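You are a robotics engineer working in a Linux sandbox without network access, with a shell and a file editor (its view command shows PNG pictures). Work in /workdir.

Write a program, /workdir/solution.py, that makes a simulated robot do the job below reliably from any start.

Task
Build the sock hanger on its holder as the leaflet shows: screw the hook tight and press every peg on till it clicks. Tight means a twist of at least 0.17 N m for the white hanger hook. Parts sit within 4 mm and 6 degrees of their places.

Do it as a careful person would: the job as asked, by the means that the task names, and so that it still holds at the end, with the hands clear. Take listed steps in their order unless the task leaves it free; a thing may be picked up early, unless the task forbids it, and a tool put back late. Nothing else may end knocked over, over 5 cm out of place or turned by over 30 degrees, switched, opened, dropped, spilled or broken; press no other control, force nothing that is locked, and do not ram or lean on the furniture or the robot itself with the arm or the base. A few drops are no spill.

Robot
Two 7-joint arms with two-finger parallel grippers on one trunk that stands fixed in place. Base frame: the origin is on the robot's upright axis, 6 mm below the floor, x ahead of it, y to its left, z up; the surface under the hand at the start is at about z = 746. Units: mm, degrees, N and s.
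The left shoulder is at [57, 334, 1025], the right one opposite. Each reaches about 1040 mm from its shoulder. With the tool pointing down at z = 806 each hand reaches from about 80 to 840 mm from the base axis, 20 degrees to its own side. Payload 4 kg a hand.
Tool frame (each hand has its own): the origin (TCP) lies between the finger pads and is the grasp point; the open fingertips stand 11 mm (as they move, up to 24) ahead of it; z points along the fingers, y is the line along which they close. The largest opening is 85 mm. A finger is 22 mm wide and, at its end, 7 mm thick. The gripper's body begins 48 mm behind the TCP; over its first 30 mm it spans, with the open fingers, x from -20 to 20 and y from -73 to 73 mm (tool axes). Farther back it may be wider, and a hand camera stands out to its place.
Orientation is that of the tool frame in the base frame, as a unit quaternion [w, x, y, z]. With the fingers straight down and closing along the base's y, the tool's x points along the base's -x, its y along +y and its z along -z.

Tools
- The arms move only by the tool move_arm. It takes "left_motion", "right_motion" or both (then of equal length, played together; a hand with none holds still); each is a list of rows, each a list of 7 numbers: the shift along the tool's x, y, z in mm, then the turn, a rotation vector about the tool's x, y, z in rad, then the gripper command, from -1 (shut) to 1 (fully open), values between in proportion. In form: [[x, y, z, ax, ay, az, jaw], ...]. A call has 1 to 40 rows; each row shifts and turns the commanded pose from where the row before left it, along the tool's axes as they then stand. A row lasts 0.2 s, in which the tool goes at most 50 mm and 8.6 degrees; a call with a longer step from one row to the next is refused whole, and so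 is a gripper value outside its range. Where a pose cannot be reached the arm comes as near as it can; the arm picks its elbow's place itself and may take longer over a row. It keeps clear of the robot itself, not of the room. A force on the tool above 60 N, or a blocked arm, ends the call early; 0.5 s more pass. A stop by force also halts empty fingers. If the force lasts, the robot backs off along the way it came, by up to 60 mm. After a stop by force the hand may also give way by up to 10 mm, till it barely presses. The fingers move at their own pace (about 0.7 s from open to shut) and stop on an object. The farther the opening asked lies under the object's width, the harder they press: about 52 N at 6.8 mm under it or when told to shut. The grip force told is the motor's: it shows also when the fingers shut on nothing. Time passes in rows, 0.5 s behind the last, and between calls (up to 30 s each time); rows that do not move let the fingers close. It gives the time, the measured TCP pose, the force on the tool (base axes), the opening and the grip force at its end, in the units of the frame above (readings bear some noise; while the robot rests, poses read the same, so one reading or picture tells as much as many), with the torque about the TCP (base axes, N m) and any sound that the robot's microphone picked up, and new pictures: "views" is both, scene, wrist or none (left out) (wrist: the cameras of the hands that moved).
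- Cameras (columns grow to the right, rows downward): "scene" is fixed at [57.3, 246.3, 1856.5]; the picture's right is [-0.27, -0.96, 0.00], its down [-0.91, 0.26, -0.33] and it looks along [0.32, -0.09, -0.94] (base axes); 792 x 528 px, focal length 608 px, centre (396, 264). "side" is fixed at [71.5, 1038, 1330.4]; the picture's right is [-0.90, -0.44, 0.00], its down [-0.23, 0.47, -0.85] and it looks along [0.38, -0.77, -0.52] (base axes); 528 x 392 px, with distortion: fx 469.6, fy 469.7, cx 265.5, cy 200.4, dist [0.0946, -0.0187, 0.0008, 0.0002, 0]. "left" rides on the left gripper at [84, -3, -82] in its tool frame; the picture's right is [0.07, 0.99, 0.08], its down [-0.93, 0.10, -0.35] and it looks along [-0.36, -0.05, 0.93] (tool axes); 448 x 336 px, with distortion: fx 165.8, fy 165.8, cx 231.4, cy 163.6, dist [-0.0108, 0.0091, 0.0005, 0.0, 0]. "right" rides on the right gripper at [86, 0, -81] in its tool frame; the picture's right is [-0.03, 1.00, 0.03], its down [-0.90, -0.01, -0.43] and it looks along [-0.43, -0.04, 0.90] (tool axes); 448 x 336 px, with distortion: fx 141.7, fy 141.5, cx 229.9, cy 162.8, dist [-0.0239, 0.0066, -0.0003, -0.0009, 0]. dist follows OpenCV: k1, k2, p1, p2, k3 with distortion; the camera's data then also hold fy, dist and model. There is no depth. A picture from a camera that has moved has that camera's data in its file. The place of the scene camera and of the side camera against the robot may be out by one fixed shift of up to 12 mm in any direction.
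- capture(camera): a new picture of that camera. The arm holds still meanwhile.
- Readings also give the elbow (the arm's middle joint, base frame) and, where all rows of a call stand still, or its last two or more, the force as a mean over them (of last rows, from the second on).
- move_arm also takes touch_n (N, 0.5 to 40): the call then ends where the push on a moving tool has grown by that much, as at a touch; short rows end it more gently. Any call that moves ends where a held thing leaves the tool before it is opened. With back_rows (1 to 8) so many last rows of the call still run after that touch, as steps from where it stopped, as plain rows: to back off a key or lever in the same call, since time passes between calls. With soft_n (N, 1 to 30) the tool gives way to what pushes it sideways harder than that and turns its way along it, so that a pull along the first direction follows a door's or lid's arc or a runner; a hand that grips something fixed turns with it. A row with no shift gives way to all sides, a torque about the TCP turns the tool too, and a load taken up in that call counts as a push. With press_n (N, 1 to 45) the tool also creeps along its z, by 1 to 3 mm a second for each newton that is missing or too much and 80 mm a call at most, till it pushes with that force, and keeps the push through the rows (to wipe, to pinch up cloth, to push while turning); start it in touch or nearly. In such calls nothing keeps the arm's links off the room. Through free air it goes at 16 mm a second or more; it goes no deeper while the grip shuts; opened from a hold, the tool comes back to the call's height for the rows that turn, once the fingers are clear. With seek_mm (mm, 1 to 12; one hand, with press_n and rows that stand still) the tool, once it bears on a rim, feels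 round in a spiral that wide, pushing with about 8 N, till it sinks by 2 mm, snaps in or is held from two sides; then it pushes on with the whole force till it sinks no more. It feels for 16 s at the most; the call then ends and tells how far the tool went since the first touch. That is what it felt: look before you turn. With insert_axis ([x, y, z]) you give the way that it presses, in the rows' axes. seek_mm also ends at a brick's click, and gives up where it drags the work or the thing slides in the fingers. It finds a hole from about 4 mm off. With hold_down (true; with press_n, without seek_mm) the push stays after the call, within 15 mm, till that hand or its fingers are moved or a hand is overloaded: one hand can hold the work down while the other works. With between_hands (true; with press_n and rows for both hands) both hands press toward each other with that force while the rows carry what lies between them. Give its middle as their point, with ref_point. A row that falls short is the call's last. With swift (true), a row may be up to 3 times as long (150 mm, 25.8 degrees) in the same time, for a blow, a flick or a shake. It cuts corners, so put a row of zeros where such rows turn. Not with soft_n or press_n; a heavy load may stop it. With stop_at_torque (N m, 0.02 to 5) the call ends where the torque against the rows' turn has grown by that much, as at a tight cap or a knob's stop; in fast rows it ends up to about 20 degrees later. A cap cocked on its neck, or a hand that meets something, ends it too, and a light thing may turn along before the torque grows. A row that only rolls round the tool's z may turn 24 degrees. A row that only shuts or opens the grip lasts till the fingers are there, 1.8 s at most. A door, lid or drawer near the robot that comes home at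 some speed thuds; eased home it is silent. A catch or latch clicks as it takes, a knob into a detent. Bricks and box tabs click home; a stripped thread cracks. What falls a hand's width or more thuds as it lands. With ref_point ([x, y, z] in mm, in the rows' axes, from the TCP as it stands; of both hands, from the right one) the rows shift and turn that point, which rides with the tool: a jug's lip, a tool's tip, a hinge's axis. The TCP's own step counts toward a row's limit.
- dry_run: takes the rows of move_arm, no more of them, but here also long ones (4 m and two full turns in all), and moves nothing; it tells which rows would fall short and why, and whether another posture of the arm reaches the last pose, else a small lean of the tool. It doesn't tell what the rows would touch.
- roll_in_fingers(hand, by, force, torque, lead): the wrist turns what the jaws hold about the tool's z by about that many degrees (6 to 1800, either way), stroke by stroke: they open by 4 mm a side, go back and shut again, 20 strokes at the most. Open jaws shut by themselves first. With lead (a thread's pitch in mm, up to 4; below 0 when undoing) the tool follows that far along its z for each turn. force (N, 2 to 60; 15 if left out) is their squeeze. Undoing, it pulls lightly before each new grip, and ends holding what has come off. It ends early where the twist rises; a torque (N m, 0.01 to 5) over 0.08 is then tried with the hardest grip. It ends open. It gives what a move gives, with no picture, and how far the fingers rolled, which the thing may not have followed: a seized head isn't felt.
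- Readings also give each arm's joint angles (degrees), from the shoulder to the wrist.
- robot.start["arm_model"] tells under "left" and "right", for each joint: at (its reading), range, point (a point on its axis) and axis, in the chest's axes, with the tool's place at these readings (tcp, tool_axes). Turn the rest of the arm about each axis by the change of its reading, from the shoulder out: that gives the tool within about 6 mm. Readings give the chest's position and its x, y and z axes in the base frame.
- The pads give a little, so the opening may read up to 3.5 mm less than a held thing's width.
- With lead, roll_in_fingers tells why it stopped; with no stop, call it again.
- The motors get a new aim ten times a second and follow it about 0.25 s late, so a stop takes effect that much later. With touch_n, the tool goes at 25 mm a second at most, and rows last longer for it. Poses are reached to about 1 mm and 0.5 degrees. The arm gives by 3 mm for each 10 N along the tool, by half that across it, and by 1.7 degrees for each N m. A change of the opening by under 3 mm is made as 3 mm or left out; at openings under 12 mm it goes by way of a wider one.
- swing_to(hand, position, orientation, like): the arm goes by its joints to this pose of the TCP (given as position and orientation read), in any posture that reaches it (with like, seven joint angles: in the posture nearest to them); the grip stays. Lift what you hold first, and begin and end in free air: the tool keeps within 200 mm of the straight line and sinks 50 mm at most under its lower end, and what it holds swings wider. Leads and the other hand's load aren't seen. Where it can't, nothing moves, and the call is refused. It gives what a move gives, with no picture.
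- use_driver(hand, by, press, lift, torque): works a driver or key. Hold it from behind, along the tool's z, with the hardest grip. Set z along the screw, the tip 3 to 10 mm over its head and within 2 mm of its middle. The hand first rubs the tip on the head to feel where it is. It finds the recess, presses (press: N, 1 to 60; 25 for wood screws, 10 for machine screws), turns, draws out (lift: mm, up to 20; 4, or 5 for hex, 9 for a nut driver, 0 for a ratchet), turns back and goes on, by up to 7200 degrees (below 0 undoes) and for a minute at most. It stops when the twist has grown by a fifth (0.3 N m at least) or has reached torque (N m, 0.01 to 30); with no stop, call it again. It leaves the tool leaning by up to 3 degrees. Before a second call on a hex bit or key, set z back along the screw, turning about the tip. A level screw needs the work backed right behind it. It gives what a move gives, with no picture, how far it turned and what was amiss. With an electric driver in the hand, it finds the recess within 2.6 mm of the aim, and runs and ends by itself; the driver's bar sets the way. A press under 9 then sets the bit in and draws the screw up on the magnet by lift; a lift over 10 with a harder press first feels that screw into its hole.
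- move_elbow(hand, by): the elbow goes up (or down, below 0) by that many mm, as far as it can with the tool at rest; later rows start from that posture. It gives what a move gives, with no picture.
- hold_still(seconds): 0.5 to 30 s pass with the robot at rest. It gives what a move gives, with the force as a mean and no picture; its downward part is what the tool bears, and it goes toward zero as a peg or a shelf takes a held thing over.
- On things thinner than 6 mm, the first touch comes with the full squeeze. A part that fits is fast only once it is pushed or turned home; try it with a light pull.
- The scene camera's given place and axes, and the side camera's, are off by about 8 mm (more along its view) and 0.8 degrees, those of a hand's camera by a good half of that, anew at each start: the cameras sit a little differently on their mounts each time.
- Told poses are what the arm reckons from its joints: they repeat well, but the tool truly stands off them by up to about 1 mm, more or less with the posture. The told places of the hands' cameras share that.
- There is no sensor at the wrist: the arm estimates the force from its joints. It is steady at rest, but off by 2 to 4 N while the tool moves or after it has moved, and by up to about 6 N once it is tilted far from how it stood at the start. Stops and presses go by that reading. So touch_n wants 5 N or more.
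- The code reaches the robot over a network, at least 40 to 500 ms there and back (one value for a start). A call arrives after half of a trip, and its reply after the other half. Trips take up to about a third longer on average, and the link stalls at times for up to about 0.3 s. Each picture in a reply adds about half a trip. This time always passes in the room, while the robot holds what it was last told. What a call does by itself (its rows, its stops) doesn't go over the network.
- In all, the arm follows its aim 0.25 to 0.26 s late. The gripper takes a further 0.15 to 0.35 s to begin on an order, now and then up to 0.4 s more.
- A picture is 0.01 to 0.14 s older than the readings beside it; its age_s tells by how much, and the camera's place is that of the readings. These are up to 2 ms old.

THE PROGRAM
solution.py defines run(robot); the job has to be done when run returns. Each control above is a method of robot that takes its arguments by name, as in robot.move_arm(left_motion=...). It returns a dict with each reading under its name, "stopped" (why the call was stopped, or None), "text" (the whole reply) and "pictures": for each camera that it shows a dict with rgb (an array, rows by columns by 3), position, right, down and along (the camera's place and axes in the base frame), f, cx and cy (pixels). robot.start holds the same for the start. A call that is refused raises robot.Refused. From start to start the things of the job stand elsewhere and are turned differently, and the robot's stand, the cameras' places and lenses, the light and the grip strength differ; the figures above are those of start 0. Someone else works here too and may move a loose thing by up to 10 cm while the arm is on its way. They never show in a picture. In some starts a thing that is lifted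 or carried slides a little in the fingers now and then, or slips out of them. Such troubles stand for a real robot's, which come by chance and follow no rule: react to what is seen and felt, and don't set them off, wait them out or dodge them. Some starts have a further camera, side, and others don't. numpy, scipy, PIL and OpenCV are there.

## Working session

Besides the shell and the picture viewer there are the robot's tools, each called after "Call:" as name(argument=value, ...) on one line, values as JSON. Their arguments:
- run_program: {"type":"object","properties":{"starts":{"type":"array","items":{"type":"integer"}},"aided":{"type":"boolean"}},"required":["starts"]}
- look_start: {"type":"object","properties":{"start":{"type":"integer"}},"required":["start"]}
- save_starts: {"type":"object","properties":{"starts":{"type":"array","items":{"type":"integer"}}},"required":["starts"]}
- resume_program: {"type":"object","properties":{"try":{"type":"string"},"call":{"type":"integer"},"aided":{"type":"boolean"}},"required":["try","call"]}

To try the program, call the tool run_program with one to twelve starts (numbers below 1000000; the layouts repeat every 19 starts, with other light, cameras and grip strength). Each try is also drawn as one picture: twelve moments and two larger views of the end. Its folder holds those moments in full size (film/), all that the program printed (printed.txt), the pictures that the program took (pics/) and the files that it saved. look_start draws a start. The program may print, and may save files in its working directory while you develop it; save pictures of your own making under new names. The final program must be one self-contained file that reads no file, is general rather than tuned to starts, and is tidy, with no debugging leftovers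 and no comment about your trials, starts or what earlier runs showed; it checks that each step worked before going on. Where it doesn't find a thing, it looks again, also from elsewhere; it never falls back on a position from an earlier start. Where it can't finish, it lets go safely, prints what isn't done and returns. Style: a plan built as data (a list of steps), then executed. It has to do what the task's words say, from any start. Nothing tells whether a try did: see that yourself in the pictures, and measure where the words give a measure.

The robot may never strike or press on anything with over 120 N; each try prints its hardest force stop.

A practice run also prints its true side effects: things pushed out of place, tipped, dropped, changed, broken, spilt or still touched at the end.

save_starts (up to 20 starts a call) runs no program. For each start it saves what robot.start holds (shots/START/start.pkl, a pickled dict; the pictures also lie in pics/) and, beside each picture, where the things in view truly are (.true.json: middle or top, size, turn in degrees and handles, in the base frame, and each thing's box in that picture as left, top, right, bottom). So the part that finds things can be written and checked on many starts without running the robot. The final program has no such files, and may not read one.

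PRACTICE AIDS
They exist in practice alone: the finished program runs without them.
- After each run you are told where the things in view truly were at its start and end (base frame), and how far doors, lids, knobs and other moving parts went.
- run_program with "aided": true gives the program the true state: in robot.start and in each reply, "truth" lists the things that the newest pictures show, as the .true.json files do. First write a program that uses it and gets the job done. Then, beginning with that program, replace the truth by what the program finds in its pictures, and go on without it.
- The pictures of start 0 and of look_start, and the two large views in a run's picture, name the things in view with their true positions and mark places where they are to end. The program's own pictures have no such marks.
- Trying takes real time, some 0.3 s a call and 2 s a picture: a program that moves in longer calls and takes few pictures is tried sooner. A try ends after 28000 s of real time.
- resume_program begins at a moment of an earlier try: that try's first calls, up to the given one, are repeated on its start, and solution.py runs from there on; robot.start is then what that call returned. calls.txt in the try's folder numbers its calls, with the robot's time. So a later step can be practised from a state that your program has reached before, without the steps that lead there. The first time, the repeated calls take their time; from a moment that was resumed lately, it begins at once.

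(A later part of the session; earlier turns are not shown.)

```bash
cd /workdir; cat src/90_job.py src/65_bench.py src/75_move.py
```

```text
# ---------------------------------------------------------------- the job

class Job:
    """The steps of the work. Each may be called again after trouble."""

    def __init__(self, robot):
        self.rig = Rig(robot)
        self.shots = [self.rig.shot(camera, picture) for camera, picture in robot.start["pictures"].items()]
        self.bench = self.mover = self.planner = self.fitter = self.colours = None
        self.holders, self.attempt = [], 0

    def find_holder(self):
        rig = self.rig
        if self.attempt:
            for hand in HANDS:
                aside = upright([330 + 60 * self.attempt, 330 * SIDE[hand], NOMINAL_TABLE + 420], 0) @ FINGERS_DOWN
                rig.swing(hand, aside, rig.arms[hand].best([aside])[0])
            self.shots = [rig.capture(shot.name) for shot in self.shots]
        self.bench = Bench(shift(*spot_holder(self.shots)), 1.0, self.shots)
        unknown = Shape([box(-280, 300, -600, 600, 0, 5)], grain=20)
        self.bench.things.append(Thing("all that may stand about", unknown, "white", self.bench.hub.pose))
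        self.mover, self.shots = Mover(rig, self.bench), []

    def survey(self, hand):
        """Look at the leaflet, at the holder from all sides, which also trues the camera, and at the hand's side of the table."""
        rig, bench, look = self.rig, self.bench, self.mover.look
        hub, side, way = bench.hub.pose[:3, 3], SIDE[hand], -np.copysign(1, rig.joints(hand)[6])
        home = heading(rig.arms[hand].shoulder - hub) + 12 * self.attempt
        shots = look(hand, apply(bench.face, [-40 * side, 140, 0]), 290, 150 * way, -35 * bench.leaflet.pose[:3, 0])
        round_hub = [shot for roll, bearing, lean in [(135, 70, 22), (45, 25, 22), (-45, -25, 22), (-135, -70, 22), (-70, 0, 0)]
                     for shot in look(hand, hub, 220, roll * way, lean * turn((home + bearing) * Z)[:3, 0])]
        pose, scale, fix, share = measure_holder(round_hub, hub)
        if share < 0.75:
            raise Trouble("the holder's outline does not fit the pictures")
        rig.fix[hand], bench.hub.pose = fix, pose
        self.holders.append((pose, scale))
        for shot in shots + round_hub:
            shot.pose = shot.told @ fix
        self.shots += shots + round_hub + self.look_over(hand)

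    def look_over(self, hand):
        places = [(-60, 230), (150, 230), (150, 430), (-60, 430)]
        return [shot for x, y in places for shot in
                self.mover.look(hand, self.bench.hub.pose[:3, 3] + [x, SIDE[hand] * y, -80], 330, 50 * wrap(self.attempt, 3))]

    def read_leaflet(self):
        if self.attempt:
            self.shots += self.mover.look(HANDS[self.attempt % 2], apply(self.bench.face, [0, 100, 0]), 230, 90,
                                          -35 * self.bench.leaflet.pose[:3, 0])
        poses, scales = zip(*self.holders)
        self.bench = Bench(between(poses[0], poses[-1], 0.5), np.mean(scales), self.shots)
        self.colours = peg_colours(self.shots, self.bench.face)
        self.bench.take_stock(self.shots)
        self.bench.leads += self.bench.traces(self.shots)
        self.mover.bench = self.bench
        self.planner = Planner(self.mover)
        self.fitter = Fitter(self.planner)

    def inspect(self, place):
        """Search close pictures of a place from all sides."""
        shots = []
        for hand in sorted(HANDS, key=lambda hand: -SIDE[hand] * place[1]):
            if len(shots) < 3:
                self.rig.grip(hand, OPEN)
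                home = heading(self.rig.arms[hand].shoulder - place)
                for bearing in np.r_[-115, -40, 40, 115] + 15 * wrap(self.attempt, 3):
                    shots += self.mover.look(hand, place, 240, bearing, 38 * turn((home + bearing) * Z)[:3, 0])
        if shots:
            self.bench.search_round(place, shots)

    def follow_leads(self):
        leads, self.bench.leads, done = self.bench.leads, [], []
        for lead in leads:
            if self.bench.missing() and all(np.linalg.norm(lead - other) > 90 for other in done):
                self.inspect(lead)
                done.append(lead)

    def find_parts(self):
        """Look for what is missing: where it was lost, then all over the table, then wherever its colour shows."""
        bench, shots = self.bench, []
        self.follow_leads()
        for hand in sorted(HANDS, key=self.mover.parked.__contains__):
            if bench.missing():
                self.rig.grip(hand, OPEN)
                shots += self.look_over(hand)
                if shots:
                    bench.take_stock(shots)
        if shots:
            bench.leads += bench.traces(shots)
            self.follow_leads()
        if bench.missing():
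            raise Trouble("not found: " + ", ".join(f"{count} {name}" for name, _, count in bench.missing()))

    def fit(self, name, colour, count):
        """Carry parts of a kind to their seats till `count` of them are there."""
        for _ in range(8):
            self.find_parts()
            things = self.bench.named(name, colour)
            loose = [thing for thing in things if not thing.seat]
            if len(things) - len(loose) >= count:
                return
            self.fitter.carry_out(self.planner.choose(loose, self.bench.free_seats(colour)))
        raise Trouble(f"the {name} does not get to its seat")

    def screw_hook(self):
        if self.attempt:
            for hook in self.bench.named("hook"):
                self.bench.forget(hook)
        self.fit("hook", "plastic", 1)
        self.fitter.screw(*self.bench.named("hook"))

    def square_hanger(self):
        """Screwing and pressing turn the hanger a little on its holder: set the arms back over the posts."""
        bench, arms = self.bench, self.bench.named("arm")
        for _ in range(9):
            hand = min(HANDS, key=self.mover.parked.__contains__) if self.attempt < 2 else HANDS[self.attempt % 2]
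            self.rig.grip(hand, OPEN)
            shots = [shot for roll in (60, -60) for shot in self.mover.look(hand, bench.hub.pose[:3, 3], 270, roll + 15 * self.attempt)]
            if not shots or sum(self.fitter.sight(arm, shots) is None for arm in arms) > 2:
                raise Trouble("the arms are not seen in their places")
            worst = max(arms, key=lambda arm: abs(bench.skew(arm)))
            if abs(bench.skew(worst)) < min(1.8 + 0.4 * self.attempt, 3):
                return
            self.fitter.square(worst)

    def fit_peg(self, pin, count):
        bench, colour = self.bench, self.colours[pin]
        bench.seats.setdefault(colour, [Seat(arm, bench.kit.peg_seat(pin)) for arm in bench.named("arm")])
        if max(abs(bench.skew(arm)) for arm in bench.named("arm")) > OFF_POST - 0.5:
            self.find_parts()
            self.square_hanger()
        self.fit("peg", colour, count)
        for peg in bench.named("peg", colour):
            if peg.seat and not peg.seat.clicked:
                self.fitter.press_home(peg)

    def withdraw(self):
        for hand in HANDS if self.mover else ():
            self.mover.park(hand)

    def recover(self):
        """After trouble: put back what is still held, and bring the hands clear, the one that presses harder first."""
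        rig, mover, fitter = self.rig, self.mover, self.fitter
        if not fitter:
            return
        if back := fitter.way_back:
            rise = np.clip(self.bench.table + 330 - rig.aim[back.hand][2, 3], 0, LIFT[back.thing.name])
            back.thing.pose, up = fitter.load_pose(back.hand), shift(z=rise) @ rig.aim[back.hand]
            if rig.gap(back.hand) > 2 and not rig.move(back.hand, [up], step=5, touch_n=14):
                fitter.lay_down(back)
            else:
                fitter.way_back = None
                self.bench.forget(back.thing)
        if fitter.latest:
            self.planner.blame(fitter.latest)
            if not fitter.latest.thing.seat:
                self.bench.forget(fitter.latest.thing)
        for hand in sorted(set(HANDS) - mover.parked, key=lambda hand: -rig.force(hand)[2]):
            fitter.let_go(hand)

    def set_down(self):
        """Lower what could not be put back onto whatever is below it."""
        for hand in list(self.mover.loads) if self.mover else ():
            self.rig.move(hand, [shift(z=-400) @ self.rig.aim[hand]], step=5, touch_n=6)
            self.fitter.let_go(hand)


Step = namedtuple("Step", "what do arguments", defaults=[()])
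ATTEMPTS = 8

PLAN = [
    Step("find the holder", Job.find_holder),
    *(Step(f"look round with the {hand} hand", Job.survey, (hand,)) for hand in HANDS),
    Step("read the leaflet", Job.read_leaflet),
    Step("find all parts", Job.find_parts),
    *(Step(f"fit arm {count}", Job.fit, ("arm", "teal", count)) for count in range(1, 7)),
    Step("set the hook on the hub", Job.fit, ("hook", "plastic", 1)),
    Step("screw the hook tight", Job.screw_hook),
    Step("square the hanger for the inner pegs", Job.square_hanger),
    *(Step(f"press on inner peg {count}", Job.fit_peg, (0, count)) for count in range(1, 7)),
    Step("square the hanger for the outer pegs", Job.square_hanger),
    *(Step(f"press on outer peg {count}", Job.fit_peg, (1, count)) for count in range(1, 7)),
    Step("leave the hanger square on its holder", Job.square_hanger),
    Step("take the hands away", Job.withdraw),
]
GIVING_UP = [Job.recover, Job.set_down, Job.withdraw]


def run(robot):
    job = Job(robot)
    for number, step in enumerate(PLAN):
        for job.attempt in range(ATTEMPTS):
            try:
                if job.attempt:
                    job.recover()
                step.do(job, *step.arguments)
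                break
            except (Trouble, robot.Refused) as trouble:
                print(f"Could not {step.what} yet: {trouble}")
        else:
            for action in GIVING_UP:
                with suppress(Trouble, robot.Refused):
                    action(job)
            print("Not done: " + "; ".join(step.what for step in PLAN[number:]))
            return
    print("The hanger is built.")
# ---------------------------------------------------------------- what stands on the table

STOCK = [("rack", "warm", 2), ("arm", "teal", 6), ("peg", "yellow", 6), ("peg", "pink", 6), ("hook", "plastic", 1)]
LYING, STANDING = [4, 4, 0.5, 2, 0.5, 5], [1.5, 1.5, 0.5, 1, 1, 2]
RESTING, ANYHOW = [3, 3, 0.1, 0.5, 0.5, 3], [5, 5, 5, 12, 6, 6]
SURE = {"rack": 0.62, "arm": 0.62, "peg": 0.5, "hook": 0.7}


class Bench:
    """The things known to be on the table, and ways to find the others. `leads` are places where things were lost."""

    def __init__(self, holder, scale, shots):
        self.kit = Kit(scale)
        self.table = holder[2, 3] + scale * Kit.TABLE
        self.stand, self.hub = Thing("holder", self.kit.stand, "wood", holder), Thing("hub", self.kit.hub, "white", holder)
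        self.leaflet, self.face = find_leaflet(shots, holder[:3, 3], self.table)
        self.things, self.leads, self.used = [self.stand, self.hub, self.leaflet], [], []
        self.seats = {"teal": [Seat(self.hub, self.kit.arm_seat(slot)) for slot in range(6)],
                      "plastic": [Seat(self.hub, upright(8.5 * scale * Z, yaw)) for yaw in range(0, 360, 20)]}

    def named(self, name, colour=None):
        return [thing for thing in self.things if thing.name == name and colour in (None, thing.colour)]

    def missing(self):
        counts = [(name, colour, count - len(self.named(name, colour))) for name, colour, count in STOCK]
        return [entry for entry in counts if entry[2] > 0]

    def free_seats(self, colour):
        return [seat for seat in self.seats.get(colour, ()) if all(thing.seat is not seat for thing in self.things)]

    def pin_under(self, thing):
        """The free seat on whose pin a peg hangs, however it is turned."""
        return next((seat for seat in self.free_seats(thing.colour) if thing.name == "peg" and apart(seat.pose, thing.pose)[0] < 7), None)

    def forget(self, thing):
        if thing in self.things:
            self.things.remove(thing)
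            self.leads.append(np.minimum(thing.middle, [np.inf, np.inf, self.table + 90]))

    def views(self, shots, *without):
        """Each picture with a screen of the robot and the known things."""
        solids = [solid for thing in self.things if thing not in without for solid in thing.solids]
        for shot in shots:
            shot.woods = [thing.solids for thing in self.named("rack") + [self.stand]]
        return [(shot, heights(shot, shot.robot + solids)) for shot in shots]

    def vacant(self, places):
        """Those places that lie in the work area and off the leaflet."""
        inside = (np.abs(places[:, :2] - self.hub.pose[:2, 3] - [40, 0]) < [400, 660]).all(1) & (places[:, 0] > 170)
        footprint = cKDTree(apply(self.leaflet.pose, self.leaflet.shape.skin)[:, :2])
        return places[inside & (footprint.query(places[:, :2])[0] > 20)]

    def spot(self, pose):
        """A pose off the hanger, as a seat."""
        return Seat(self.stand, inverse(self.stand.pose) @ pose)

    def spots(self, thing):
        """Ways to lay a thing down as it is in roomy places, which lie between places where things lay, and so on the table."""
        used = np.array(self.used)[:, :2]
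        places = thinned((used[:, None] + used).reshape(-1, 2) / 2, 30)
        taken = cKDTree(np.vstack([apply(other.pose, other.shape.skin)[:, :2] for other in self.things if other is not thing]))
        beyond = np.linalg.norm(places - self.hub.pose[:2, 3], axis=1) - 160
        worth = np.minimum(np.minimum(taken.query(places)[0], beyond), 170) - np.linalg.norm(np.abs(places) - [500, 250], axis=1) / 5
        rest = shift(*-thing.middle[:2], 2 - np.vstack(thing.solids)[:, 2].min()) @ thing.pose
        return [self.spot(upright([*place, self.table], yaw) @ rest)
                for place in scattered(places[np.argsort(-worth)[:18]], 3) for yaw in range(0, 360, 45)]

    def overhangs(self, place):
        """Whether a peg or its seat is on the hanger, beyond the posts."""
        *off, rise = (place.pose - self.hub.pose)[:3, 3]
        return rise > 0 and np.hypot(*off) > Kit.POST_RADIUS * self.kit.scale

    def swivel(self, x, y, angle):
        """A small shift, and a turn about the hub."""
        return self.hub.pose @ upright((x, y, 0), angle) @ inverse(self.hub.pose)

    def skew(self, arm):
        """By what angle about the hub a fitted arm is off its post."""
        now, meant = (apply(inverse(self.hub.pose) @ pose, 101 * self.kit.scale * X) for pose in (arm.pose, arm.seat.pose))
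        return wrap(heading(now) - heading(meant))

    def displace(self, arm, change):
        """Note that a fitted arm has moved, with its pegs."""
        for thing in [arm] + [peg for peg in self.named("peg") if peg.seat and peg.seat.parent is arm]:
            thing.pose = change @ thing.pose

    def _admit(self, tried, ratings, count):
        """Add up to `count` of the supposed things, the surest first."""
< truncated lines 297-317 >
...[Thing(name, self.kit.peg, colour, pose) for name, colour, _ in self.missing() if name == "peg" for pose in ways]
            if tried and not any(map(tried[0].overlaps, self.named("peg"))):
                others = [solid for other in places if other is not ways for solid in placed(other[0], self.kit.peg.solids[2:])]
                views = [(shot, np.maximum(screen, heights(shot, others))) for shot, screen in self.views(shots)]
                self._admit(tried, [rating(peg, views, STANDING, [2.5, 1.5, 1.5]) for peg in tried], 1)

    def take_stock(self, shots):
        """Look for what is missing where and as such things are laid out."""
        self.search("rack", "warm", shots, 2 - len(self.named("rack")))
        for rack in self.named("rack"):
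            self.search_rack(rack, shots)
        for name, colour, count in self.missing():
            if name in ("arm", "hook"):
                self.search(name, colour, shots, count)

    def settled(self, thing):
        """A like thing at rest on the table or on the holder's base."""
        on_base = np.linalg.norm((thing.middle - self.hub.pose[:3, 3])[:2]) < Kit.BASE_RADIUS * self.kit.scale
        floor = self.table + on_base * (Kit.BASE_TOP - Kit.TABLE) * self.kit.scale
        rest = max(thing.shape.rests, key=lambda rest: rest[2, :3] @ thing.pose[2, :3])
        place = upright([*thing.middle[:2], floor], heading(thing.pose[:3, :3] @ rest[0, :3]))
        return Thing(thing.name, thing.shape, thing.colour, place @ shift(*-apply(rest, thing.shape.middle)[:2]) @ rest)

    def search_round(self, place, shots):
        """Look in close pictures of a place for missing parts, however they lie, and in the free seats. A peg there counts as loose."""
        def near(points):
            return self.vacant(points[np.linalg.norm((points - place)[:, :2], axis=1) < 190])

        for rack in self.named("rack"):
            self.search_rack(rack, shots)
        for name, colour, _ in self.missing():
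            shape, views = getattr(self.kit, name), self.views(shots)
            if name in ("arm", "peg"):
                poses = poses_along(shape, next(blobs(colour, self.table + np.arange(3, 140, 4), 3, views, near), None))
            else:
                poses = [pose for rest in (shape.rests if name == "hook" else [np.eye(4)]) for pose in
                         itertools.islice(guesses(shape, colour, shift(z=self.table) @ rest, views, near), 3)]
            tried = [Thing(name, shape, colour, pose) for pose in poses]
            ratings = [rating(thing, views, ANYHOW, [8, 6, 4, 3, 2, 1.5]) for thing in tried]
            for best in np.argsort(ratings)[-8:]:
                tried.append(self.settled(tried[best]))
                ratings.append(rating(tried[-1], views, RESTING, [4, 3, 2, 1.5]) + 0.05)
            for seat in self.free_seats(colour):
                tried.append(Thing(name, shape, colour, seat.pose))
                ratings.append(rating(tried[-1], views, ANYHOW, [8, 6, 4, 3, 2, 1.5]))
            for thing in tried if name != "peg" else ():
                thing.seat = next((seat for seat in self.free_seats(colour) if thing.sits_in(seat)), None)
            self._admit(tried, ratings, 1)

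    def traces(self, shots):
        """Places where the colour of a missing part shows."""
        views, levels = self.views(shots), self.table + np.r_[5, 15, 28, 60, 100, 120]
        return [blob.mean(0) for name, colour, _ in self.missing() if name != "rack"
                for blob in itertools.islice(blobs(colour, levels, 6, views, self.vacant), 2)]

    def forget_moved(self, shot, *held):
        """Forget the loose things whose place on the table is in plain sight and empty."""
        for thing in [thing for thing in self.things[3:] if not thing.seat and thing.name != "peg" and thing not in held]:
            if np.linalg.norm(shot.local(thing.middle)) < 330 and shot.shows(shot.project(thing.middle), 20):
                strength, visible = seen(shot, thing.colour, apply(thing.pose, thing.shape.core), self.views([shot], thing)[0][1])
                if visible.mean() > 0.6 and strength.sum() < 0.12 * visible.sum():
                    for lost in [thing] + [peg for peg in self.named("peg") if not peg.seat and peg.overlaps(thing)]:
                        self.forget(lost)


# ---------------------------------------------------------------- moving clear of everything

AMPLE = 25.0


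class Space:
    """What a hand has to keep clear of: clouds of points, the table, and the table's two ends."""

    def __init__(self, clouds, table, ends):
        self.clouds, self.table, self.ends = clouds, table, ends
        self.lows, self.highs = (np.array([pick(cloud, 0) for cloud in clouds]) for pick in (np.min, np.max))

    def room(self, shape, pose, above=1.0):
        """The gap round a shape at a pose, up to AMPLE; it has to stay `above` the table."""
        corners = apply(pose, shape.corners)
        low, high = corners.min(0), corners.max(0)
        if low[2] < self.table + above or low[1] < self.ends[0] or high[1] > self.ends[1]:
            return -AMPLE
        near = np.flatnonzero(((self.highs > low - AMPLE) & (self.lows < high + AMPLE)).all(1))
        points = apply(inverse(pose), np.vstack([self.clouds[i] for i in near] + [np.empty((0, 3))]))
        points = points[((points > shape.corners.min(0) - AMPLE) & (points < shape.corners.max(0) + AMPLE)).all(1)]
        return min(shape.distance(points).min(), AMPLE) if len(points) else AMPLE

    def floor(self, place):
        """The level of whatever lies under a place."""
        points = np.vstack(self.clouds)
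        return points[(np.linalg.norm((points - place)[:, :2], axis=1) < 6) & (points[:, 2] < place[2] + 3), 2].max(initial=self.table)

    def room_for(self, riders, pose):
        """The gap round shapes that ride on a tool, each with its offset."""
        return min(self.room(shape, pose @ offset, -5) for shape, offset in riders)

    def leeway(self, riders, pose, way, most):
        """How far a tool and its riders can go one way."""
        return next((by - 8 for by in range(0, most + 1, 8) if self.room_for(riders, shift(*by * way) @ pose) < 2), most)

    def escape(self, pose, riders):
        """Poses by which a tool and its riders get back and up into the open; empty if no way is found."""
        def room(at):
            return self.room_for(riders, shift(*at) @ pose)

        steps = [step for step in itertools.product((-8, 0, 8), (-8, 0, 8), (0, 8)) if any(step)]
        queue, known, away = [(0.0, [(0, 0, 0)], room((0, 0, 0)))], {(0, 0, 0)}, Z - pose[:3, 2]
        while queue and len(known) < 500:
            _, path, before = heapq.heappop(queue)
            if all(room(path[-1] + rise * Z) > 12 for rise in range(0, 200, 20)):
                return [shift(*at) @ pose for at in path + [path[-1] + 30 * Z]]
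            for at in {tuple(np.add(path[-1], step)) for step in steps} - known:
                known.add(at)
                if (gap := room(at)) >= min(before, 3):
                    heapq.heappush(queue, (np.hypot(*at[:2]) / 4 - away @ at - 2 * min(gap, 12), path + [at], gap))
        return []


class Mover:
    """Takes the hands from place to place.

    `loads` holds, for each hand, a thing and its pose in the tool. While one hand works the other is parked, unless it
    has a load or is `leaning` on something.
    """

    def __init__(self, rig, bench):
        self.rig, self.bench = rig, bench
        self.loads, self.parked, self.leaning, self.trails = {}, set(), set(), {hand: [] for hand in HANDS}
        middle = bench.hub.pose[1, 3]
        self.ends = min(-490, middle - 600), max(490, middle + 750)
        rig.arms["right"].rightmost = self.ends[0] + 55
        self.parking = {}
        for hand, side in SIDE.items():
            pose = shift(400, side * max(400, side * middle + 460), bench.table + 400) @ FINGERS_DOWN
            self.parking[hand] = pose, rig.arms[hand].best([pose])[0]

    def is_busy(self, hand):
        return hand in self.loads or hand in self.leaning

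    def best(self, hand, poses, alone=False):
        """The best posture for the poses beside the other arm, and its cost."""
        other = OTHER[hand]
        posture = self.rig.joints(other) if self.is_busy(other) and not alone else self.parking[other][1]
        return self.rig.arms[hand].best(poses, self.rig.arms[other].links(tuple(posture)))

    def space(self, *without, hands=()):
        clouds = [apply(thing.pose, thing.shape.skin) for thing in self.bench.things if thing not in without]
        clouds += [apply(self.rig.pose(hand), gripper(round(self.rig.gap(hand))).skin) for hand in hands]
        return Space(clouds, self.bench.table, self.ends)

    def _is_free(self, hand, space, postures):
        """Whether the hand, its load and its arm stay clear while the joints go from posture to posture."""
        rig, other = self.rig, OTHER[hand]
        path = np.vstack([np.linspace(a, b, int(np.abs((b - a) * [3, 3, 3, 3, 2, 2, 1]).max() / 8) + 2)
                          for a, b in zip(postures, postures[1:])])
        poses, joints, _ = rig.arms[hand].forward(path)
        gaps = spacing(links(poses, joints), rig.arms[other].links(tuple(rig.joints(other))))
        if gaps.min() < min(ARM_ROOM, *gaps[[0, -1]]) - 3 or joints[1:, 3:, 1].min() < min(space.ends[0] + 45, joints[0, 3:, 1].min()):
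            return False
        shapes = [(gripper(round(rig.gap(hand))), np.eye(4))]
        if hand in self.loads:
            shapes.append((self.loads[hand][0].shape, self.loads[hand][1]))
        for shape, offset in shapes:
            least = min(AMPLE, *(space.room(shape, pose @ offset) for pose in poses[[0, -1]])) - 3
            if any(space.room(shape, pose @ offset, 12) < least for pose in poses[1:-1]):
                return False
        return True

    def _routes(self, hand, goal, posture):
        """Ways to the goal, the lowest first: a pose to rise to, and the postures to swing through from there."""
        arm, here, joints = self.rig.arms[hand], self.rig.aim[hand], self.rig.joints(hand)

        def lifted(pose, like):
            rises = [shift(z=rise) @ pose for rise in np.arange(35, self.bench.table + 470 - pose[2, 3], 35)]
            return [(pose, like)] + [(up, q) for up in rises if (q := arm.nearest(up, like)) is not None]

        pairs = sorted(itertools.product(lifted(here, joints), lifted(goal, posture)),
                       key=lambda pair: sum(pose[2, 3] ** 2 for pose, _ in pair))
        for (up, first), (_, last) in pairs:
            yield up, [first, last]
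        for (up, first), (_, last) in pairs:
            yield up, [first, np.r_[self.parking[hand][1][:6], (first[6] + last[6]) / 2], last]

    def _legs(self, hand, first, last):
        """Postures that split a swing into legs that are nearly straight."""
        places = self.rig.arms[hand].forward(np.linspace(first, last, 13))[0][:, :3, 3]
        bulge = np.linalg.norm(places - np.linspace(places[0], places[-1], 13), axis=1).max()
        if bulge < 140 and places[:, 2].min() > places[[0, -1], 2].min() - 30:
            return [last]
        return self._legs(hand, first, (first + last) / 2) + self._legs(hand, (first + last) / 2, last)

    def travel(self, hand, goal, posture):
        """Take the hand to the goal; tells whether it got there."""
        rig, arm = self.rig, self.rig.arms[hand]
        space = self.space(*self.loads.get(hand, ())[:1], hands=[OTHER[hand]])
        route = next((route for route in self._routes(hand, goal, posture) if self._is_free(hand, space, route[1])), None)
        if route is None:
            return False
        self.parked.discard(hand)
        up, postures = route
        stopped = apart(up, rig.aim[hand])[0] > 1 and rig.move(hand, [up], rest=1)
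        if not stopped and apart(up, rig.pose(hand))[0] < 6:
            with suppress(rig.robot.Refused):
                for leg in [leg for pair in zip(postures, postures[1:]) for leg in self._legs(hand, *pair)]:
                    stopped = stopped or rig.swing(hand, goal if leg is posture else arm.forward(leg[None])[0][0], leg)
                stopped = stopped or max(apart(rig.aim[hand], goal)) > 2 and rig.move(hand, [goal], rest=1)
        if stopped:
            raise Trouble(f"the {hand} hand was stopped: {stopped}")
        return max(apart(rig.pose(hand), goal)) < 6

    def go(self, hand, goal, posture):
        """Travel to a goal; if there is no way from where the hand is, back by the places from which it has just looked."""
        while not self.travel(hand, goal, posture):
            if not self.trails[hand]:
                raise Trouble(f"no free way for the {hand} hand")
            self.travel(hand, *self.trails[hand].pop())
        self.trails[hand].clear()

    def approach(self, hand, *poses):
        """Go to the first pose, in a posture that suits the others too."""
        self.park(OTHER[hand])
        posture, cost = self.best(hand, poses)
        if not np.isfinite(cost):
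            raise Trouble(f"the place is out of the {hand} hand's reach")
        self.go(hand, poses[0], posture)

    def line(self, hand, *poses, **options):
        for path in (poses, poses[-1:], poses[-1:]):
            if stopped := self.rig.move(hand, list(path), **options):
                raise Trouble(f"the {hand} hand was stopped: {stopped}")
            if max(apart(self.rig.pose(hand), poses[-1])) < 1.8:
                return
            if np.linalg.norm(self.rig.force(hand)) > 14:
                raise Trouble(f"the {hand} hand meets something")
        if max(apart(self.rig.pose(hand), poses[-1])) > 6:
            raise Trouble(f"the {hand} hand fell short of its aim")

    def park(self, hand):
        if hand not in self.parked and not self.is_busy(hand):
            self.go(hand, *self.parking[hand])
            self.parked.add(hand)

    def look(self, hand, target, distance, roll=0.0, lean=(0, 0, 0)):
        """A list of one picture of a place, the camera being rolled and leant about as asked; empty if out of reach."""
        eye = self.rig.mount(hand)[:3, 3]
        self.park(OTHER[hand])
        outward, space = unit((target - self.rig.arms[hand].shoulder) * [1, 1, 0]), self.space(hands=[OTHER[hand]])
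        for farther, extra in itertools.product((0, 50, 100), (0, 12, -12, 24, -24, 36, 48)):
            pose = turn(np.cross(Z, lean - extra * outward)) @ turn((heading(outward) + roll) * Z) @ FINGERS_DOWN
            pose[:3, 3] = target - apply(pose, eye + (distance + farther) * turn(-14 * Y)[:3, 2])
            posture, cost = self.best(hand, [pose])
            if cost < 2 and space.room(gripper(round(self.rig.gap(hand))), pose, AMPLE) >= AMPLE and self.travel(hand, pose, posture):
                self.trails[hand].append((pose, posture))
                return [self.rig.capture(hand)]
        return []
```

```bash
cd /workdir; cat src/80_plan.py src/70_rig.py
```

```text
# ---------------------------------------------------------------- choosing part, hand, grasp and seat

HOVER, BACKING, PLAY, BARRED, HOPELESS = 45.0, 85.0, 11.0, 100.0, 25.0
LIFT = {"arm": 50.0, "hook": 50.0, "peg": 100.0}
HANDLE = {"arm": (101, 0, 6), "hook": (0, 0, 35), "peg": (0, -12.3, -64)}
PEG_END = np.array([0, -12.3, -89])
Carry = namedtuple("Carry", "thing seat hand grasp")
by_cost = itemgetter(0)


class Grasp:
    """The tool's pose against a part, the width between the fingers there, and how awkward it is.

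    The tool comes and goes straight down and up, unless the grasp has `ways` of its own for that.
    """

    def __init__(self, pose, width, cost, ways=None):
        self.pose, self.width, self.cost, self.ways = pose, width, cost, ways
        self.opening = width + PLAY if width else SHUT


def pinches(at, width, cost, tilts, beyond=None, aside=0.0):
    """Grasps that close along the y axis of `at` and lean about it, with the camera on its +x side.

    The tips reach `beyond` its origin, which lies `aside` of their middle; or else they reach down to its level.
    """
    found = []
    for tilt in tilts:
        depth = -11 * np.tan(np.radians(abs(tilt))) if beyond is None else beyond
        pose = at @ turn(tilt * Y) @ shift(-aside * np.sign(tilt), 0, finger_tip(width) - depth) @ FINGERS_DOWN
        found.append(Grasp(pose, width, cost + (tilt / 40) ** 2 + max(tilt, 0) / 40))
    return found


@lru_cache(maxsize=None)
def grasps(kit, name):
    """The good ways to hold a part for fitting it."""
    size, tilts, found = kit.scale, (0, -12, -24, -36, -48, -58, 12, 24, 36), []
    for side in (0, 180):
        if name == "arm":
            for x, cost in ((42, 0), (54, 0.3), (101, 2)):
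                found += pinches(upright((x * size, 0, 3), side), 8 * size, cost + (180 - side) / 200, tilts)
        elif name == "peg":
            found += pinches(upright((0, -3.6 * size, -7.5 * size), side), 20.2 * size, side / 900, tilts, 7.5 * size)
            for flat in (90 - Kit.CAP_FLAT, 90 + Kit.CAP_FLAT):
                found += pinches(upright((0, 0, -12.5 * size), side + flat), 12.7 * size, 1.5, (0, -12, -24, -34, 12, 24), -0.8)
        else:
            for angle in range(-84, 85, 12):
                wire = shift(z=Kit.RING_HEIGHT * size) @ turn(angle * Y) @ shift(z=Kit.RING_RADIUS * size)
                hidden = angle < -12 if side == 0 else angle > 12
                found += pinches(wire @ turn(side * Z), 2 * Kit.WIRE * size, (angle / 80) ** 2 + 3 * hidden, [0], 13.5)
    skin = getattr(kit, name).skin
    return [grasp for grasp in found if gripper(round(grasp.width + 4)).distance(apply(inverse(grasp.pose), skin)).min() > 0]


POKES = [poke for yaw in range(0, 360, 30) for poke in pinches(turn(yaw * Z), SHUT, 0, (0, -24, -38, -52, 24), 0, 9.5)]


def strokes(name, tool):
    """The tool's poses on its way straight down to a part or a seat."""
    return [shift(z=rise) @ tool for rise in (LIFT[name], LIFT[name] / 3, 0)]


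class Planner:
    """Chooses carries. `failures` counts the troubles for each place, with each grasp and with each hand."""

    def __init__(self, mover):
        self.mover, self.bench, self.failures, self.visited = mover, mover.bench, Counter(), []

    def blame(self, carry):
        self.failures.update(itertools.product(carry[:2], carry[2:]))

    def crossing(self, hand, place):
        """The cost of reaching across, above all where the other hand may have to help."""
        across = -SIDE[hand] * place.pose[1, 3]
        if self.bench.overhangs(place):
            return max(across + SIDE[hand] * self.bench.hub.pose[1, 3], 0) / 40
        return max(across - 100, 0) / 100

    def costs(self, name, options, place, *without):
        """For each grasp and hand: how awkward it is at a part or seat, and the wrist's roll there."""
        mover, alone = self.mover, isinstance(place, Seat)
        busy = [hand for hand in HANDS if mover.is_busy(hand) and not alone]
        space = mover.space(*without, hands=busy)
        costs, rolls = np.full((len(options), 2), BARRED), np.zeros((len(options), 2))
        for number, grasp in enumerate(options):
            path = strokes(name, place.pose @ grasp.pose)
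            _, lopsided, upward, _ = path[-1][2]
            if upward > 0.05 or abs(lopsided) > 0.35:
                continue
            for side, hand in enumerate(HANDS):
                posture, cost = mover.best(hand, path[::2], alone)
                cost += self.failures[place, grasp] + self.failures[place, hand] / 2 + self.crossing(hand, place)
                costs[number, side], rolls[number, side] = BARRED if hand in busy else min(cost, BARRED), posture[6]
            if costs[number].min() < BARRED:
                room = min([space.room(gripper(round(grasp.opening)), pose) for pose in path]
                           + [space.room(gripper(round(grasp.width)), path[-1])])
                costs[number] += grasp.cost + max(0, 7 - room) / 4 + (room < 1) * HOPELESS + 1 + upward
        return costs, rolls

    def carry_costs(self, name, sources, seats, *without):
        """For each source, seat, good grasp and hand: the carry's cost. A peg's good grasps are known to clear its arm."""
        options = grasps(self.bench.kit, name)
        picks = np.array([self.costs(name, options, source, source, *without) for source in sources])[:, None]
        puts = np.array([self.costs(name, options, seat, *without, *[seat.parent] * (name == "peg"),
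                                    *[source for source in sources if apart(source.pose, seat.pose)[0] < 30]) for seat in seats])[None]
        return (picks + puts)[:, :, 0] + np.abs(picks - puts)[:, :, 1] / 300 + [0.4 * (hand in self.mover.parked) for hand in HANDS]

    def choose(self, things, seats):
        """The next carry, such that the other things can still reach the other seats. What is held out or has fallen goes first."""
        name, mover = things[0].name, self.mover
        fallen = [thing for thing in things if thing.pose[2, 2] < 0.9 or self.bench.pin_under(thing)]
        urgent = ([thing for thing, _ in mover.loads.values()] + fallen)[:1]
        things = urgent or things
        if pin := self.bench.pin_under(things[0]):
            seats = [pin]
        costs = self.carry_costs(name, things, seats, *urgent)
        least = costs.min((2, 3))
        pairs = [pair for pair in zip(*linear_sum_assignment(least ** 1.5)) if least[pair] < HOPELESS]
        if not pairs:
            return self.detour(things[least.min(1).argmin()], seats)

        def carry(pair):
            number, side = np.unravel_index(costs[pair].argmin(), costs[pair].shape)
            return Carry(things[pair[0]], seats[pair[1]], HANDS[side], grasps(self.bench.kit, name)[number])

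        def turn_in_line(pair):
            """Parts on or under the hanger go first, then those of the hand that is at work, the awkward ones first."""
            thing = things[pair[0]]
            reach = np.linalg.norm(apply(thing.pose, thing.shape.core)[:, :2] - self.bench.hub.pose[:2, 3], axis=1).min()
            return min(reach, 200 if name == "arm" else 160), carry(pair).hand in mover.parked, -least[pair]

        return carry(min(pairs, key=turn_in_line))

    def snatches(self, thing):
        """Rough grasps that have room, the best first.

        Each is the tool's pose, its opening, the pose to which the fingers turn the thing, and whether they hold it firmly.
        """
        space, others, found = self.mover.space(), self.mover.space(thing), []
        points = apply(thing.pose, [self.bench.kit.scale * np.array(HANDLE[thing.name]), *thing.shape.core])
        for point, askew in itertools.product(points, range(-60, 61, 10)):
            at = upright([*point[:2], max(point[2] - 10, others.floor(point) + 2)], thing.heading + askew)
            turned, opening = at @ turn(askew * Z) @ inverse(at) @ thing.pose, 28 + abs(askew) // 5
            if askew and others.room(thing.shape, shift(z=6) @ turned) < 0:
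                continue
            off = np.linalg.norm(point - points[0])
            cost = abs(askew) / 8 + min(off, 20) / 6
            for side in (0, 180):
                for grasp in pinches(at @ turn(side * Z), 12, cost, (24, 0, -20, -36, -50, -62, -70), 0, 11):
                    if space.room(gripper(opening), grasp.pose) > 0.5:
                        room = others.room(gripper(opening), grasp.pose @ shift(z=-12))
                        found.append((grasp.cost - min(room, 7) / 2, grasp.pose, opening, turned, off < 9 and abs(askew) < 25))
        return [entry[1:] for entry in sorted(found, key=by_cost)]

    def clearing(self, thing, hand, grasp, spots, onward=0.0):
        """The cost and the carry of laying a thing down on the best of the spots."""
        costs = np.array([self.costs(thing.name, [grasp], spot, thing)[0][0, HANDS.index(hand)] for spot in spots]) + onward
        return costs.min(), Carry(thing, spots[costs.argmin()], hand, grasp)

    def meeting(self, thing, hand, grasp):
        """The cost and the carry of holding a thing out upright, for the other hand to take it."""
        mover, arms, found = self.mover, self.mover.rig.arms, [(BARRED, thing.pose)]
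        space, fingers = mover.space(thing), gripper(round(grasp.opening))
        giver = Space([apply(grasp.pose, fingers.skin)], -np.inf, (-np.inf, np.inf))
        takes = [take for take in grasps(self.bench.kit, thing.name) if take.cost < 1.2 and
                 min(giver.room(gripper(round(take.opening)), pose) for pose in strokes(thing.name, take.pose)) > 10]
        over_table = max(self.bench.hub.pose[0, 3] - 70, 400) + np.r_[0, 100]
        for x, y, z, yaw in itertools.product(over_table, (-160, 0, 160), (240, 340), range(0, 360, 30)) if takes else ():
            pose = upright((x, y, self.bench.table + z), yaw) @ shift(*-thing.shape.middle)
            tool = pose @ grasp.pose
            posture, cost = mover.best(hand, [tool, tool @ shift(z=-BACKING)])
            off_trunk = apply(tool, -arms[hand].hand * Z)[0] > 220
            if cost < 2 and off_trunk and min(space.room(fingers, tool), space.room(thing.shape, pose)) >= AMPLE:
                beside = arms[hand].links(tuple(posture))
                costs = [arms[OTHER[hand]].best(strokes(thing.name, pose @ take.pose)[::2], beside)[1] for take in takes]
                found.append((cost + min(costs) + np.minimum(costs, 4).mean(), pose))
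        cost, pose = min(found, key=by_cost)
        return cost, Carry(thing, self.bench.spot(pose), hand, grasp)

    def detour(self, thing, seats):
        """A carry that brings an awkwardly lying thing to where it will lie better, or to the other hand.

        It has no hand if none can get at the thing.
        """
        mover, found = self.mover, []
        if mover.loads:
            raise Trouble(f"the other hand cannot take the {thing.name} over")
        spots = self.bench.spots(thing)
        onward = np.minimum(self.carry_costs(thing.name, spots, seats, thing).min((1, 2, 3)) / 2, 15)
        for tool, opening, turned, firm in self.snatches(thing)[:30]:
            fingers = gripper(opening), np.eye(4)
            way_in = mover.space().escape(tool, [fingers])[::-1] if len(found) < 6 else []
            way_out = way_in and mover.space(thing).escape(shift(z=4) @ tool, [fingers, (thing.shape, inverse(tool) @ turned)])
            grasp = Grasp(inverse(turned) @ tool, opening - PLAY, len(found) / 2, (way_in, way_out))
            for hand in HANDS if way_out else ():
                reach = mover.best(hand, [way_in[0], tool, way_out[-1]])[1] + self.crossing(hand, thing)
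                if reach < HOPELESS:
                    goals = [self.clearing(thing, hand, grasp, spots, onward)] + ([self.meeting(thing, hand, grasp)] if firm else [])
                    cost, carry = min(goals, key=by_cost)
                    found += [(reach + cost + grasp.cost, carry)] * int(cost < HOPELESS)
        return self.in_turn(found, thing) if found else Carry(thing, None, None, None)

    def in_turn(self, found, thing):
        """The cheapest of the found ways, or the next one each time that the thing is met at the same place again."""
        again = sum(np.linalg.norm(place - thing.middle) < 10 for place in self.visited)
        self.visited.append(thing.middle)
        return sorted(found, key=by_cost)[again % len(found)][1]

    def sticks(self, thing, hand):
        """What a hand can push with: its shut fingers or a peg. Each is a cost, the carry that borrows it, the riders and the end."""
        yield 0, Carry(None, None, hand, None), [(gripper(0), np.eye(4))], shift(z=finger_tip(SHUT) + 9) @ FINGERS_DOWN
        options = grasps(self.bench.kit, "peg")
        if pegs := [peg for peg in self.bench.named("peg") if not peg.seat and peg is not thing]:
            costs = np.array([self.costs("peg", options, peg, peg)[0][:, HANDS.index(hand)] for peg in pegs])
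            which, number = np.unravel_index(costs.argmin(), costs.shape)
            peg, grasp = pegs[which], options[number]
            riders = [(gripper(round(grasp.width)), np.eye(4)), (peg.shape, inverse(grasp.pose))]
            end = inverse(grasp.pose) @ shift(*self.bench.kit.scale * PEG_END)
            yield costs.min(), Carry(peg, self.bench.spot(peg.pose), hand, grasp), riders, end

    def shoves(self, thing, stick, riders, end):
        """Strokes by which a stick's end pushes a thing out: what is left to wish for, and the tool's first and last pose."""
        space, others = self.mover.space(stick), self.mover.space(stick, thing)
        centre, hub = apply(thing.pose, thing.shape.bulk.mean(0)), self.bench.hub.pose[:3, 3]
        at = [*centre[:2], others.floor(centre) + 7]
        tools = [upright(at, yaw) @ turn(tilt * Y) @ turn(roll * Z) @ inverse(end)
                 for tilt, yaw, roll in itertools.product((25, 45, 60), range(0, 360, 10), range(0, 360, 90))]
        ways = apply(turn(thing.heading * Z), circle(1, 0, 12))
        tools = [tool for tool in tools if any(others.room_for(riders, shift(*by * ways[0]) @ tool) > 2 for by in (0, -40, 40))]
        for way in ways:
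            free = others.leeway([(thing.shape, np.eye(4))], shift(*16 * way + 6 * Z) @ thing.pose, way, 64) + 24
            for tool in tools if free > 30 and way @ unit((centre - hub) * [1, 1, 0]) > -0.4 else ():
                back = next((by for by in range(16, 80, 8) if space.room_for(riders[-1:], shift(*(4 - by) * way) @ tool) > 2), 0)
                first = shift(*-back * way) @ tool
                if back and (length := others.leeway(riders, first, way, free + 8)) > 20:
                    out = np.linalg.norm((centre + (length - 10) * way - hub)[:2])
                    yield max(0, 100 - out) / 10 - length / 100, first, shift(*length * way) @ first

    def shove(self, thing):
        """How to get at a thing with a stick: the carry that borrows the stick, and the tool's way."""
        mover, found = self.mover, []
        for effort, carry, riders, end in (stick for hand in HANDS for stick in self.sticks(thing, hand)):
            ranked = [(effort + lack + mover.best(carry.hand, stroke)[1], stroke)
                      for lack, *stroke in self.shoves(thing, carry.thing, riders, end)]
            for cost, (first, last) in sorted(ranked, key=by_cost)[:4]:
                if way := cost < HOPELESS and mover.space(carry.thing).escape(first, riders):
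                    found.append((cost, (carry, way[::-1] + [last])))
        if not found:
            self.bench.forget(thing)
            raise Trouble(f"no hand can get at the loose {thing.name}")
        return self.in_turn(found, thing)

    def hold(self, things, options):
        """The easiest way for a free hand to get at one of these fitted parts."""
        costs = np.array([self.costs(thing.name, options, thing, thing)[0] for thing in things])
        costs += [0.4 * (hand in self.mover.parked) for hand in HANDS]
        which, number, side = np.unravel_index(costs.argmin(), costs.shape)
        if costs.min() >= HOPELESS:
            raise Trouble(f"no free hand can get at a fitted {things[0].name}")
        return Carry(things[which], things[which].seat, HANDS[side], options[number])
# ---------------------------------------------------------------- the robot

OPEN, SHUT = 85.0, 0.0
SIDE = {"left": 1.0, "right": -1.0}
OTHER = {"left": "right", "right": "left"}


class Rig:
    """The robot's controls in terms of poses. `aim` follows each hand's commanded pose."""

    def __init__(self, robot):
        self.robot, self.now = robot, dict(robot.start)
        chest = frame(self.now["chest position"], np.array(self.now["chest axes"]).T)
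        self.arms = {hand: Kinematics(self.now["arm_model"][hand], chest) for hand in HANDS}
        self.aim = {hand: self.pose(hand) for hand in HANDS}
        self.opening = {hand: OPEN for hand in HANDS}
        self.mounts = {hand: [] for hand in HANDS}
        self.fix = {camera: np.eye(4) for camera in HANDS + ("scene", "side")}
        self.sounds = []

    def pose(self, hand):
        w, *xyz = self.now[hand + "_orientation"]
        return frame(self.now[hand + "_position"], Rotation.from_quat([*xyz, w]).as_matrix())

    def joints(self, hand):
        return np.array(self.now[hand + "_joint angles"], float)

    def gap(self, hand):
        return float(np.clip(self.now[hand + "_finger_gap"], SHUT, OPEN))

    def twist(self, hand):
        return self.now[hand + "_ft_torque"][2]

    def force(self, hand):
        return np.array(self.now[hand + "_ft_force"], float)

    def clicked(self):
        return any("snap" in sound or "click" in sound for sound in self.sounds)

    def mount(self, hand):
        """The told place of the hand's camera in the tool's frame."""
        mean = np.mean(self.mounts[hand], 0)
        left, _, right = np.linalg.svd(mean[:3, :3])
        return frame(mean[:3, 3], left @ right)

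    def body(self, camera):
        """Solids of the robot that may stand in a camera's view."""
        solids = []
        for hand in HANDS:
            parts = gripper(round(self.gap(hand))).solids
            solids += placed(self.pose(hand), parts[:7] if hand == camera else parts)
            if hand != camera:
                joints = self.arms[hand].forward(self.joints(hand)[None])[1][0, [0, 1, 3, 5]]
                for a, b in zip(joints, joints[1:]):
                    solids += [box(-45, 45, -45, 45, -45, 45) + point for point in np.linspace(a, b, 6)]
        return solids

    def shot(self, camera, picture):
        shot = Shot(picture, camera, self.fix[camera])
        shot.robot = self.body(camera)
        if camera in HANDS:
            self.mounts[camera].append(inverse(self.pose(camera)) @ shot.told)
            shot.tool = shot.told @ inverse(self.mount(camera))
        return shot

    def capture(self, camera):
        return self.shot(camera, self.robot.capture(camera=camera)["pictures"][camera])

    def _note(self, reply):
        self.now.update(reply)
        self.sounds += [line.lower() for line in reply["text"].splitlines() if line.startswith("heard")]

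    def rows(self, hand, poses, step=48.0, angle=8.4):
        jaw, rows = self.opening[hand] / OPEN * 2 - 1, []
        for a, b in zip([self.aim[hand]] + poses, poses):
            count = max(1, int(np.ceil(np.max(np.divide(apart(a, b), (step, angle))))))
            stops = [between(a, b, share) for share in np.linspace(0, 1, count + 1)]
            for move in (inverse(p) @ q for p, q in zip(stops, stops[1:])):
                rows.append([*move[:3, 3].tolist(), *np.radians(turn_of(move)).tolist(), jaw])
        return rows

    def move(self, hand, poses, step=48.0, angle=8.4, rest=0, **options):
        """Go through the poses in straight lines; tells why the robot stopped, if it did."""
        rows = self.rows(hand, poses + poses[-1:] * rest, step, angle)
        for first in range(0, len(rows), 40):
            self._note(self.robot.move_arm(**{hand + "_motion": rows[first:first + 40]}, **options))
            if self.now["stopped"]:
                break
        reached = self.pose(hand)
        astray = self.now["stopped"] or options or max(apart(reached, poses[-1])) > 1.5
        self.aim[hand] = reached if astray else between(poses[-1], reached, 0.3)
        return self.now["stopped"]

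    def shift(self, hand, by):
        return self.move(hand, [shift(*by) @ self.aim[hand]], step=4)

    def stay(self, hand, rows=1, **options):
        return self.move(hand, [self.aim[hand]], rest=rows - 1, **options)

    def grip(self, hand, opening):
        self.opening[hand] = float(opening)
        return self.stay(hand)

    def swing(self, hand, pose, posture, halvings=3):
        """Go to a pose by the joints; where the robot finds no way for the whole, it often does for the halves."""
        x, y, z, w = Rotation.from_matrix(pose[:3, :3]).as_quat().tolist()
        try:
            self._note(self.robot.swing_to(hand=hand, position=pose[:3, 3].tolist(), orientation=[w, x, y, z],
                                           like=posture.tolist()))
        except self.robot.Refused:
            if not halvings:
                raise
            half = (self.joints(hand) + posture) / 2
            return (self.swing(hand, self.arms[hand].forward(half[None])[0][0], half, halvings - 1)
                    or self.swing(hand, pose, posture, halvings - 1))
        self.aim[hand] = self.pose(hand)
        return self.now["stopped"]
```

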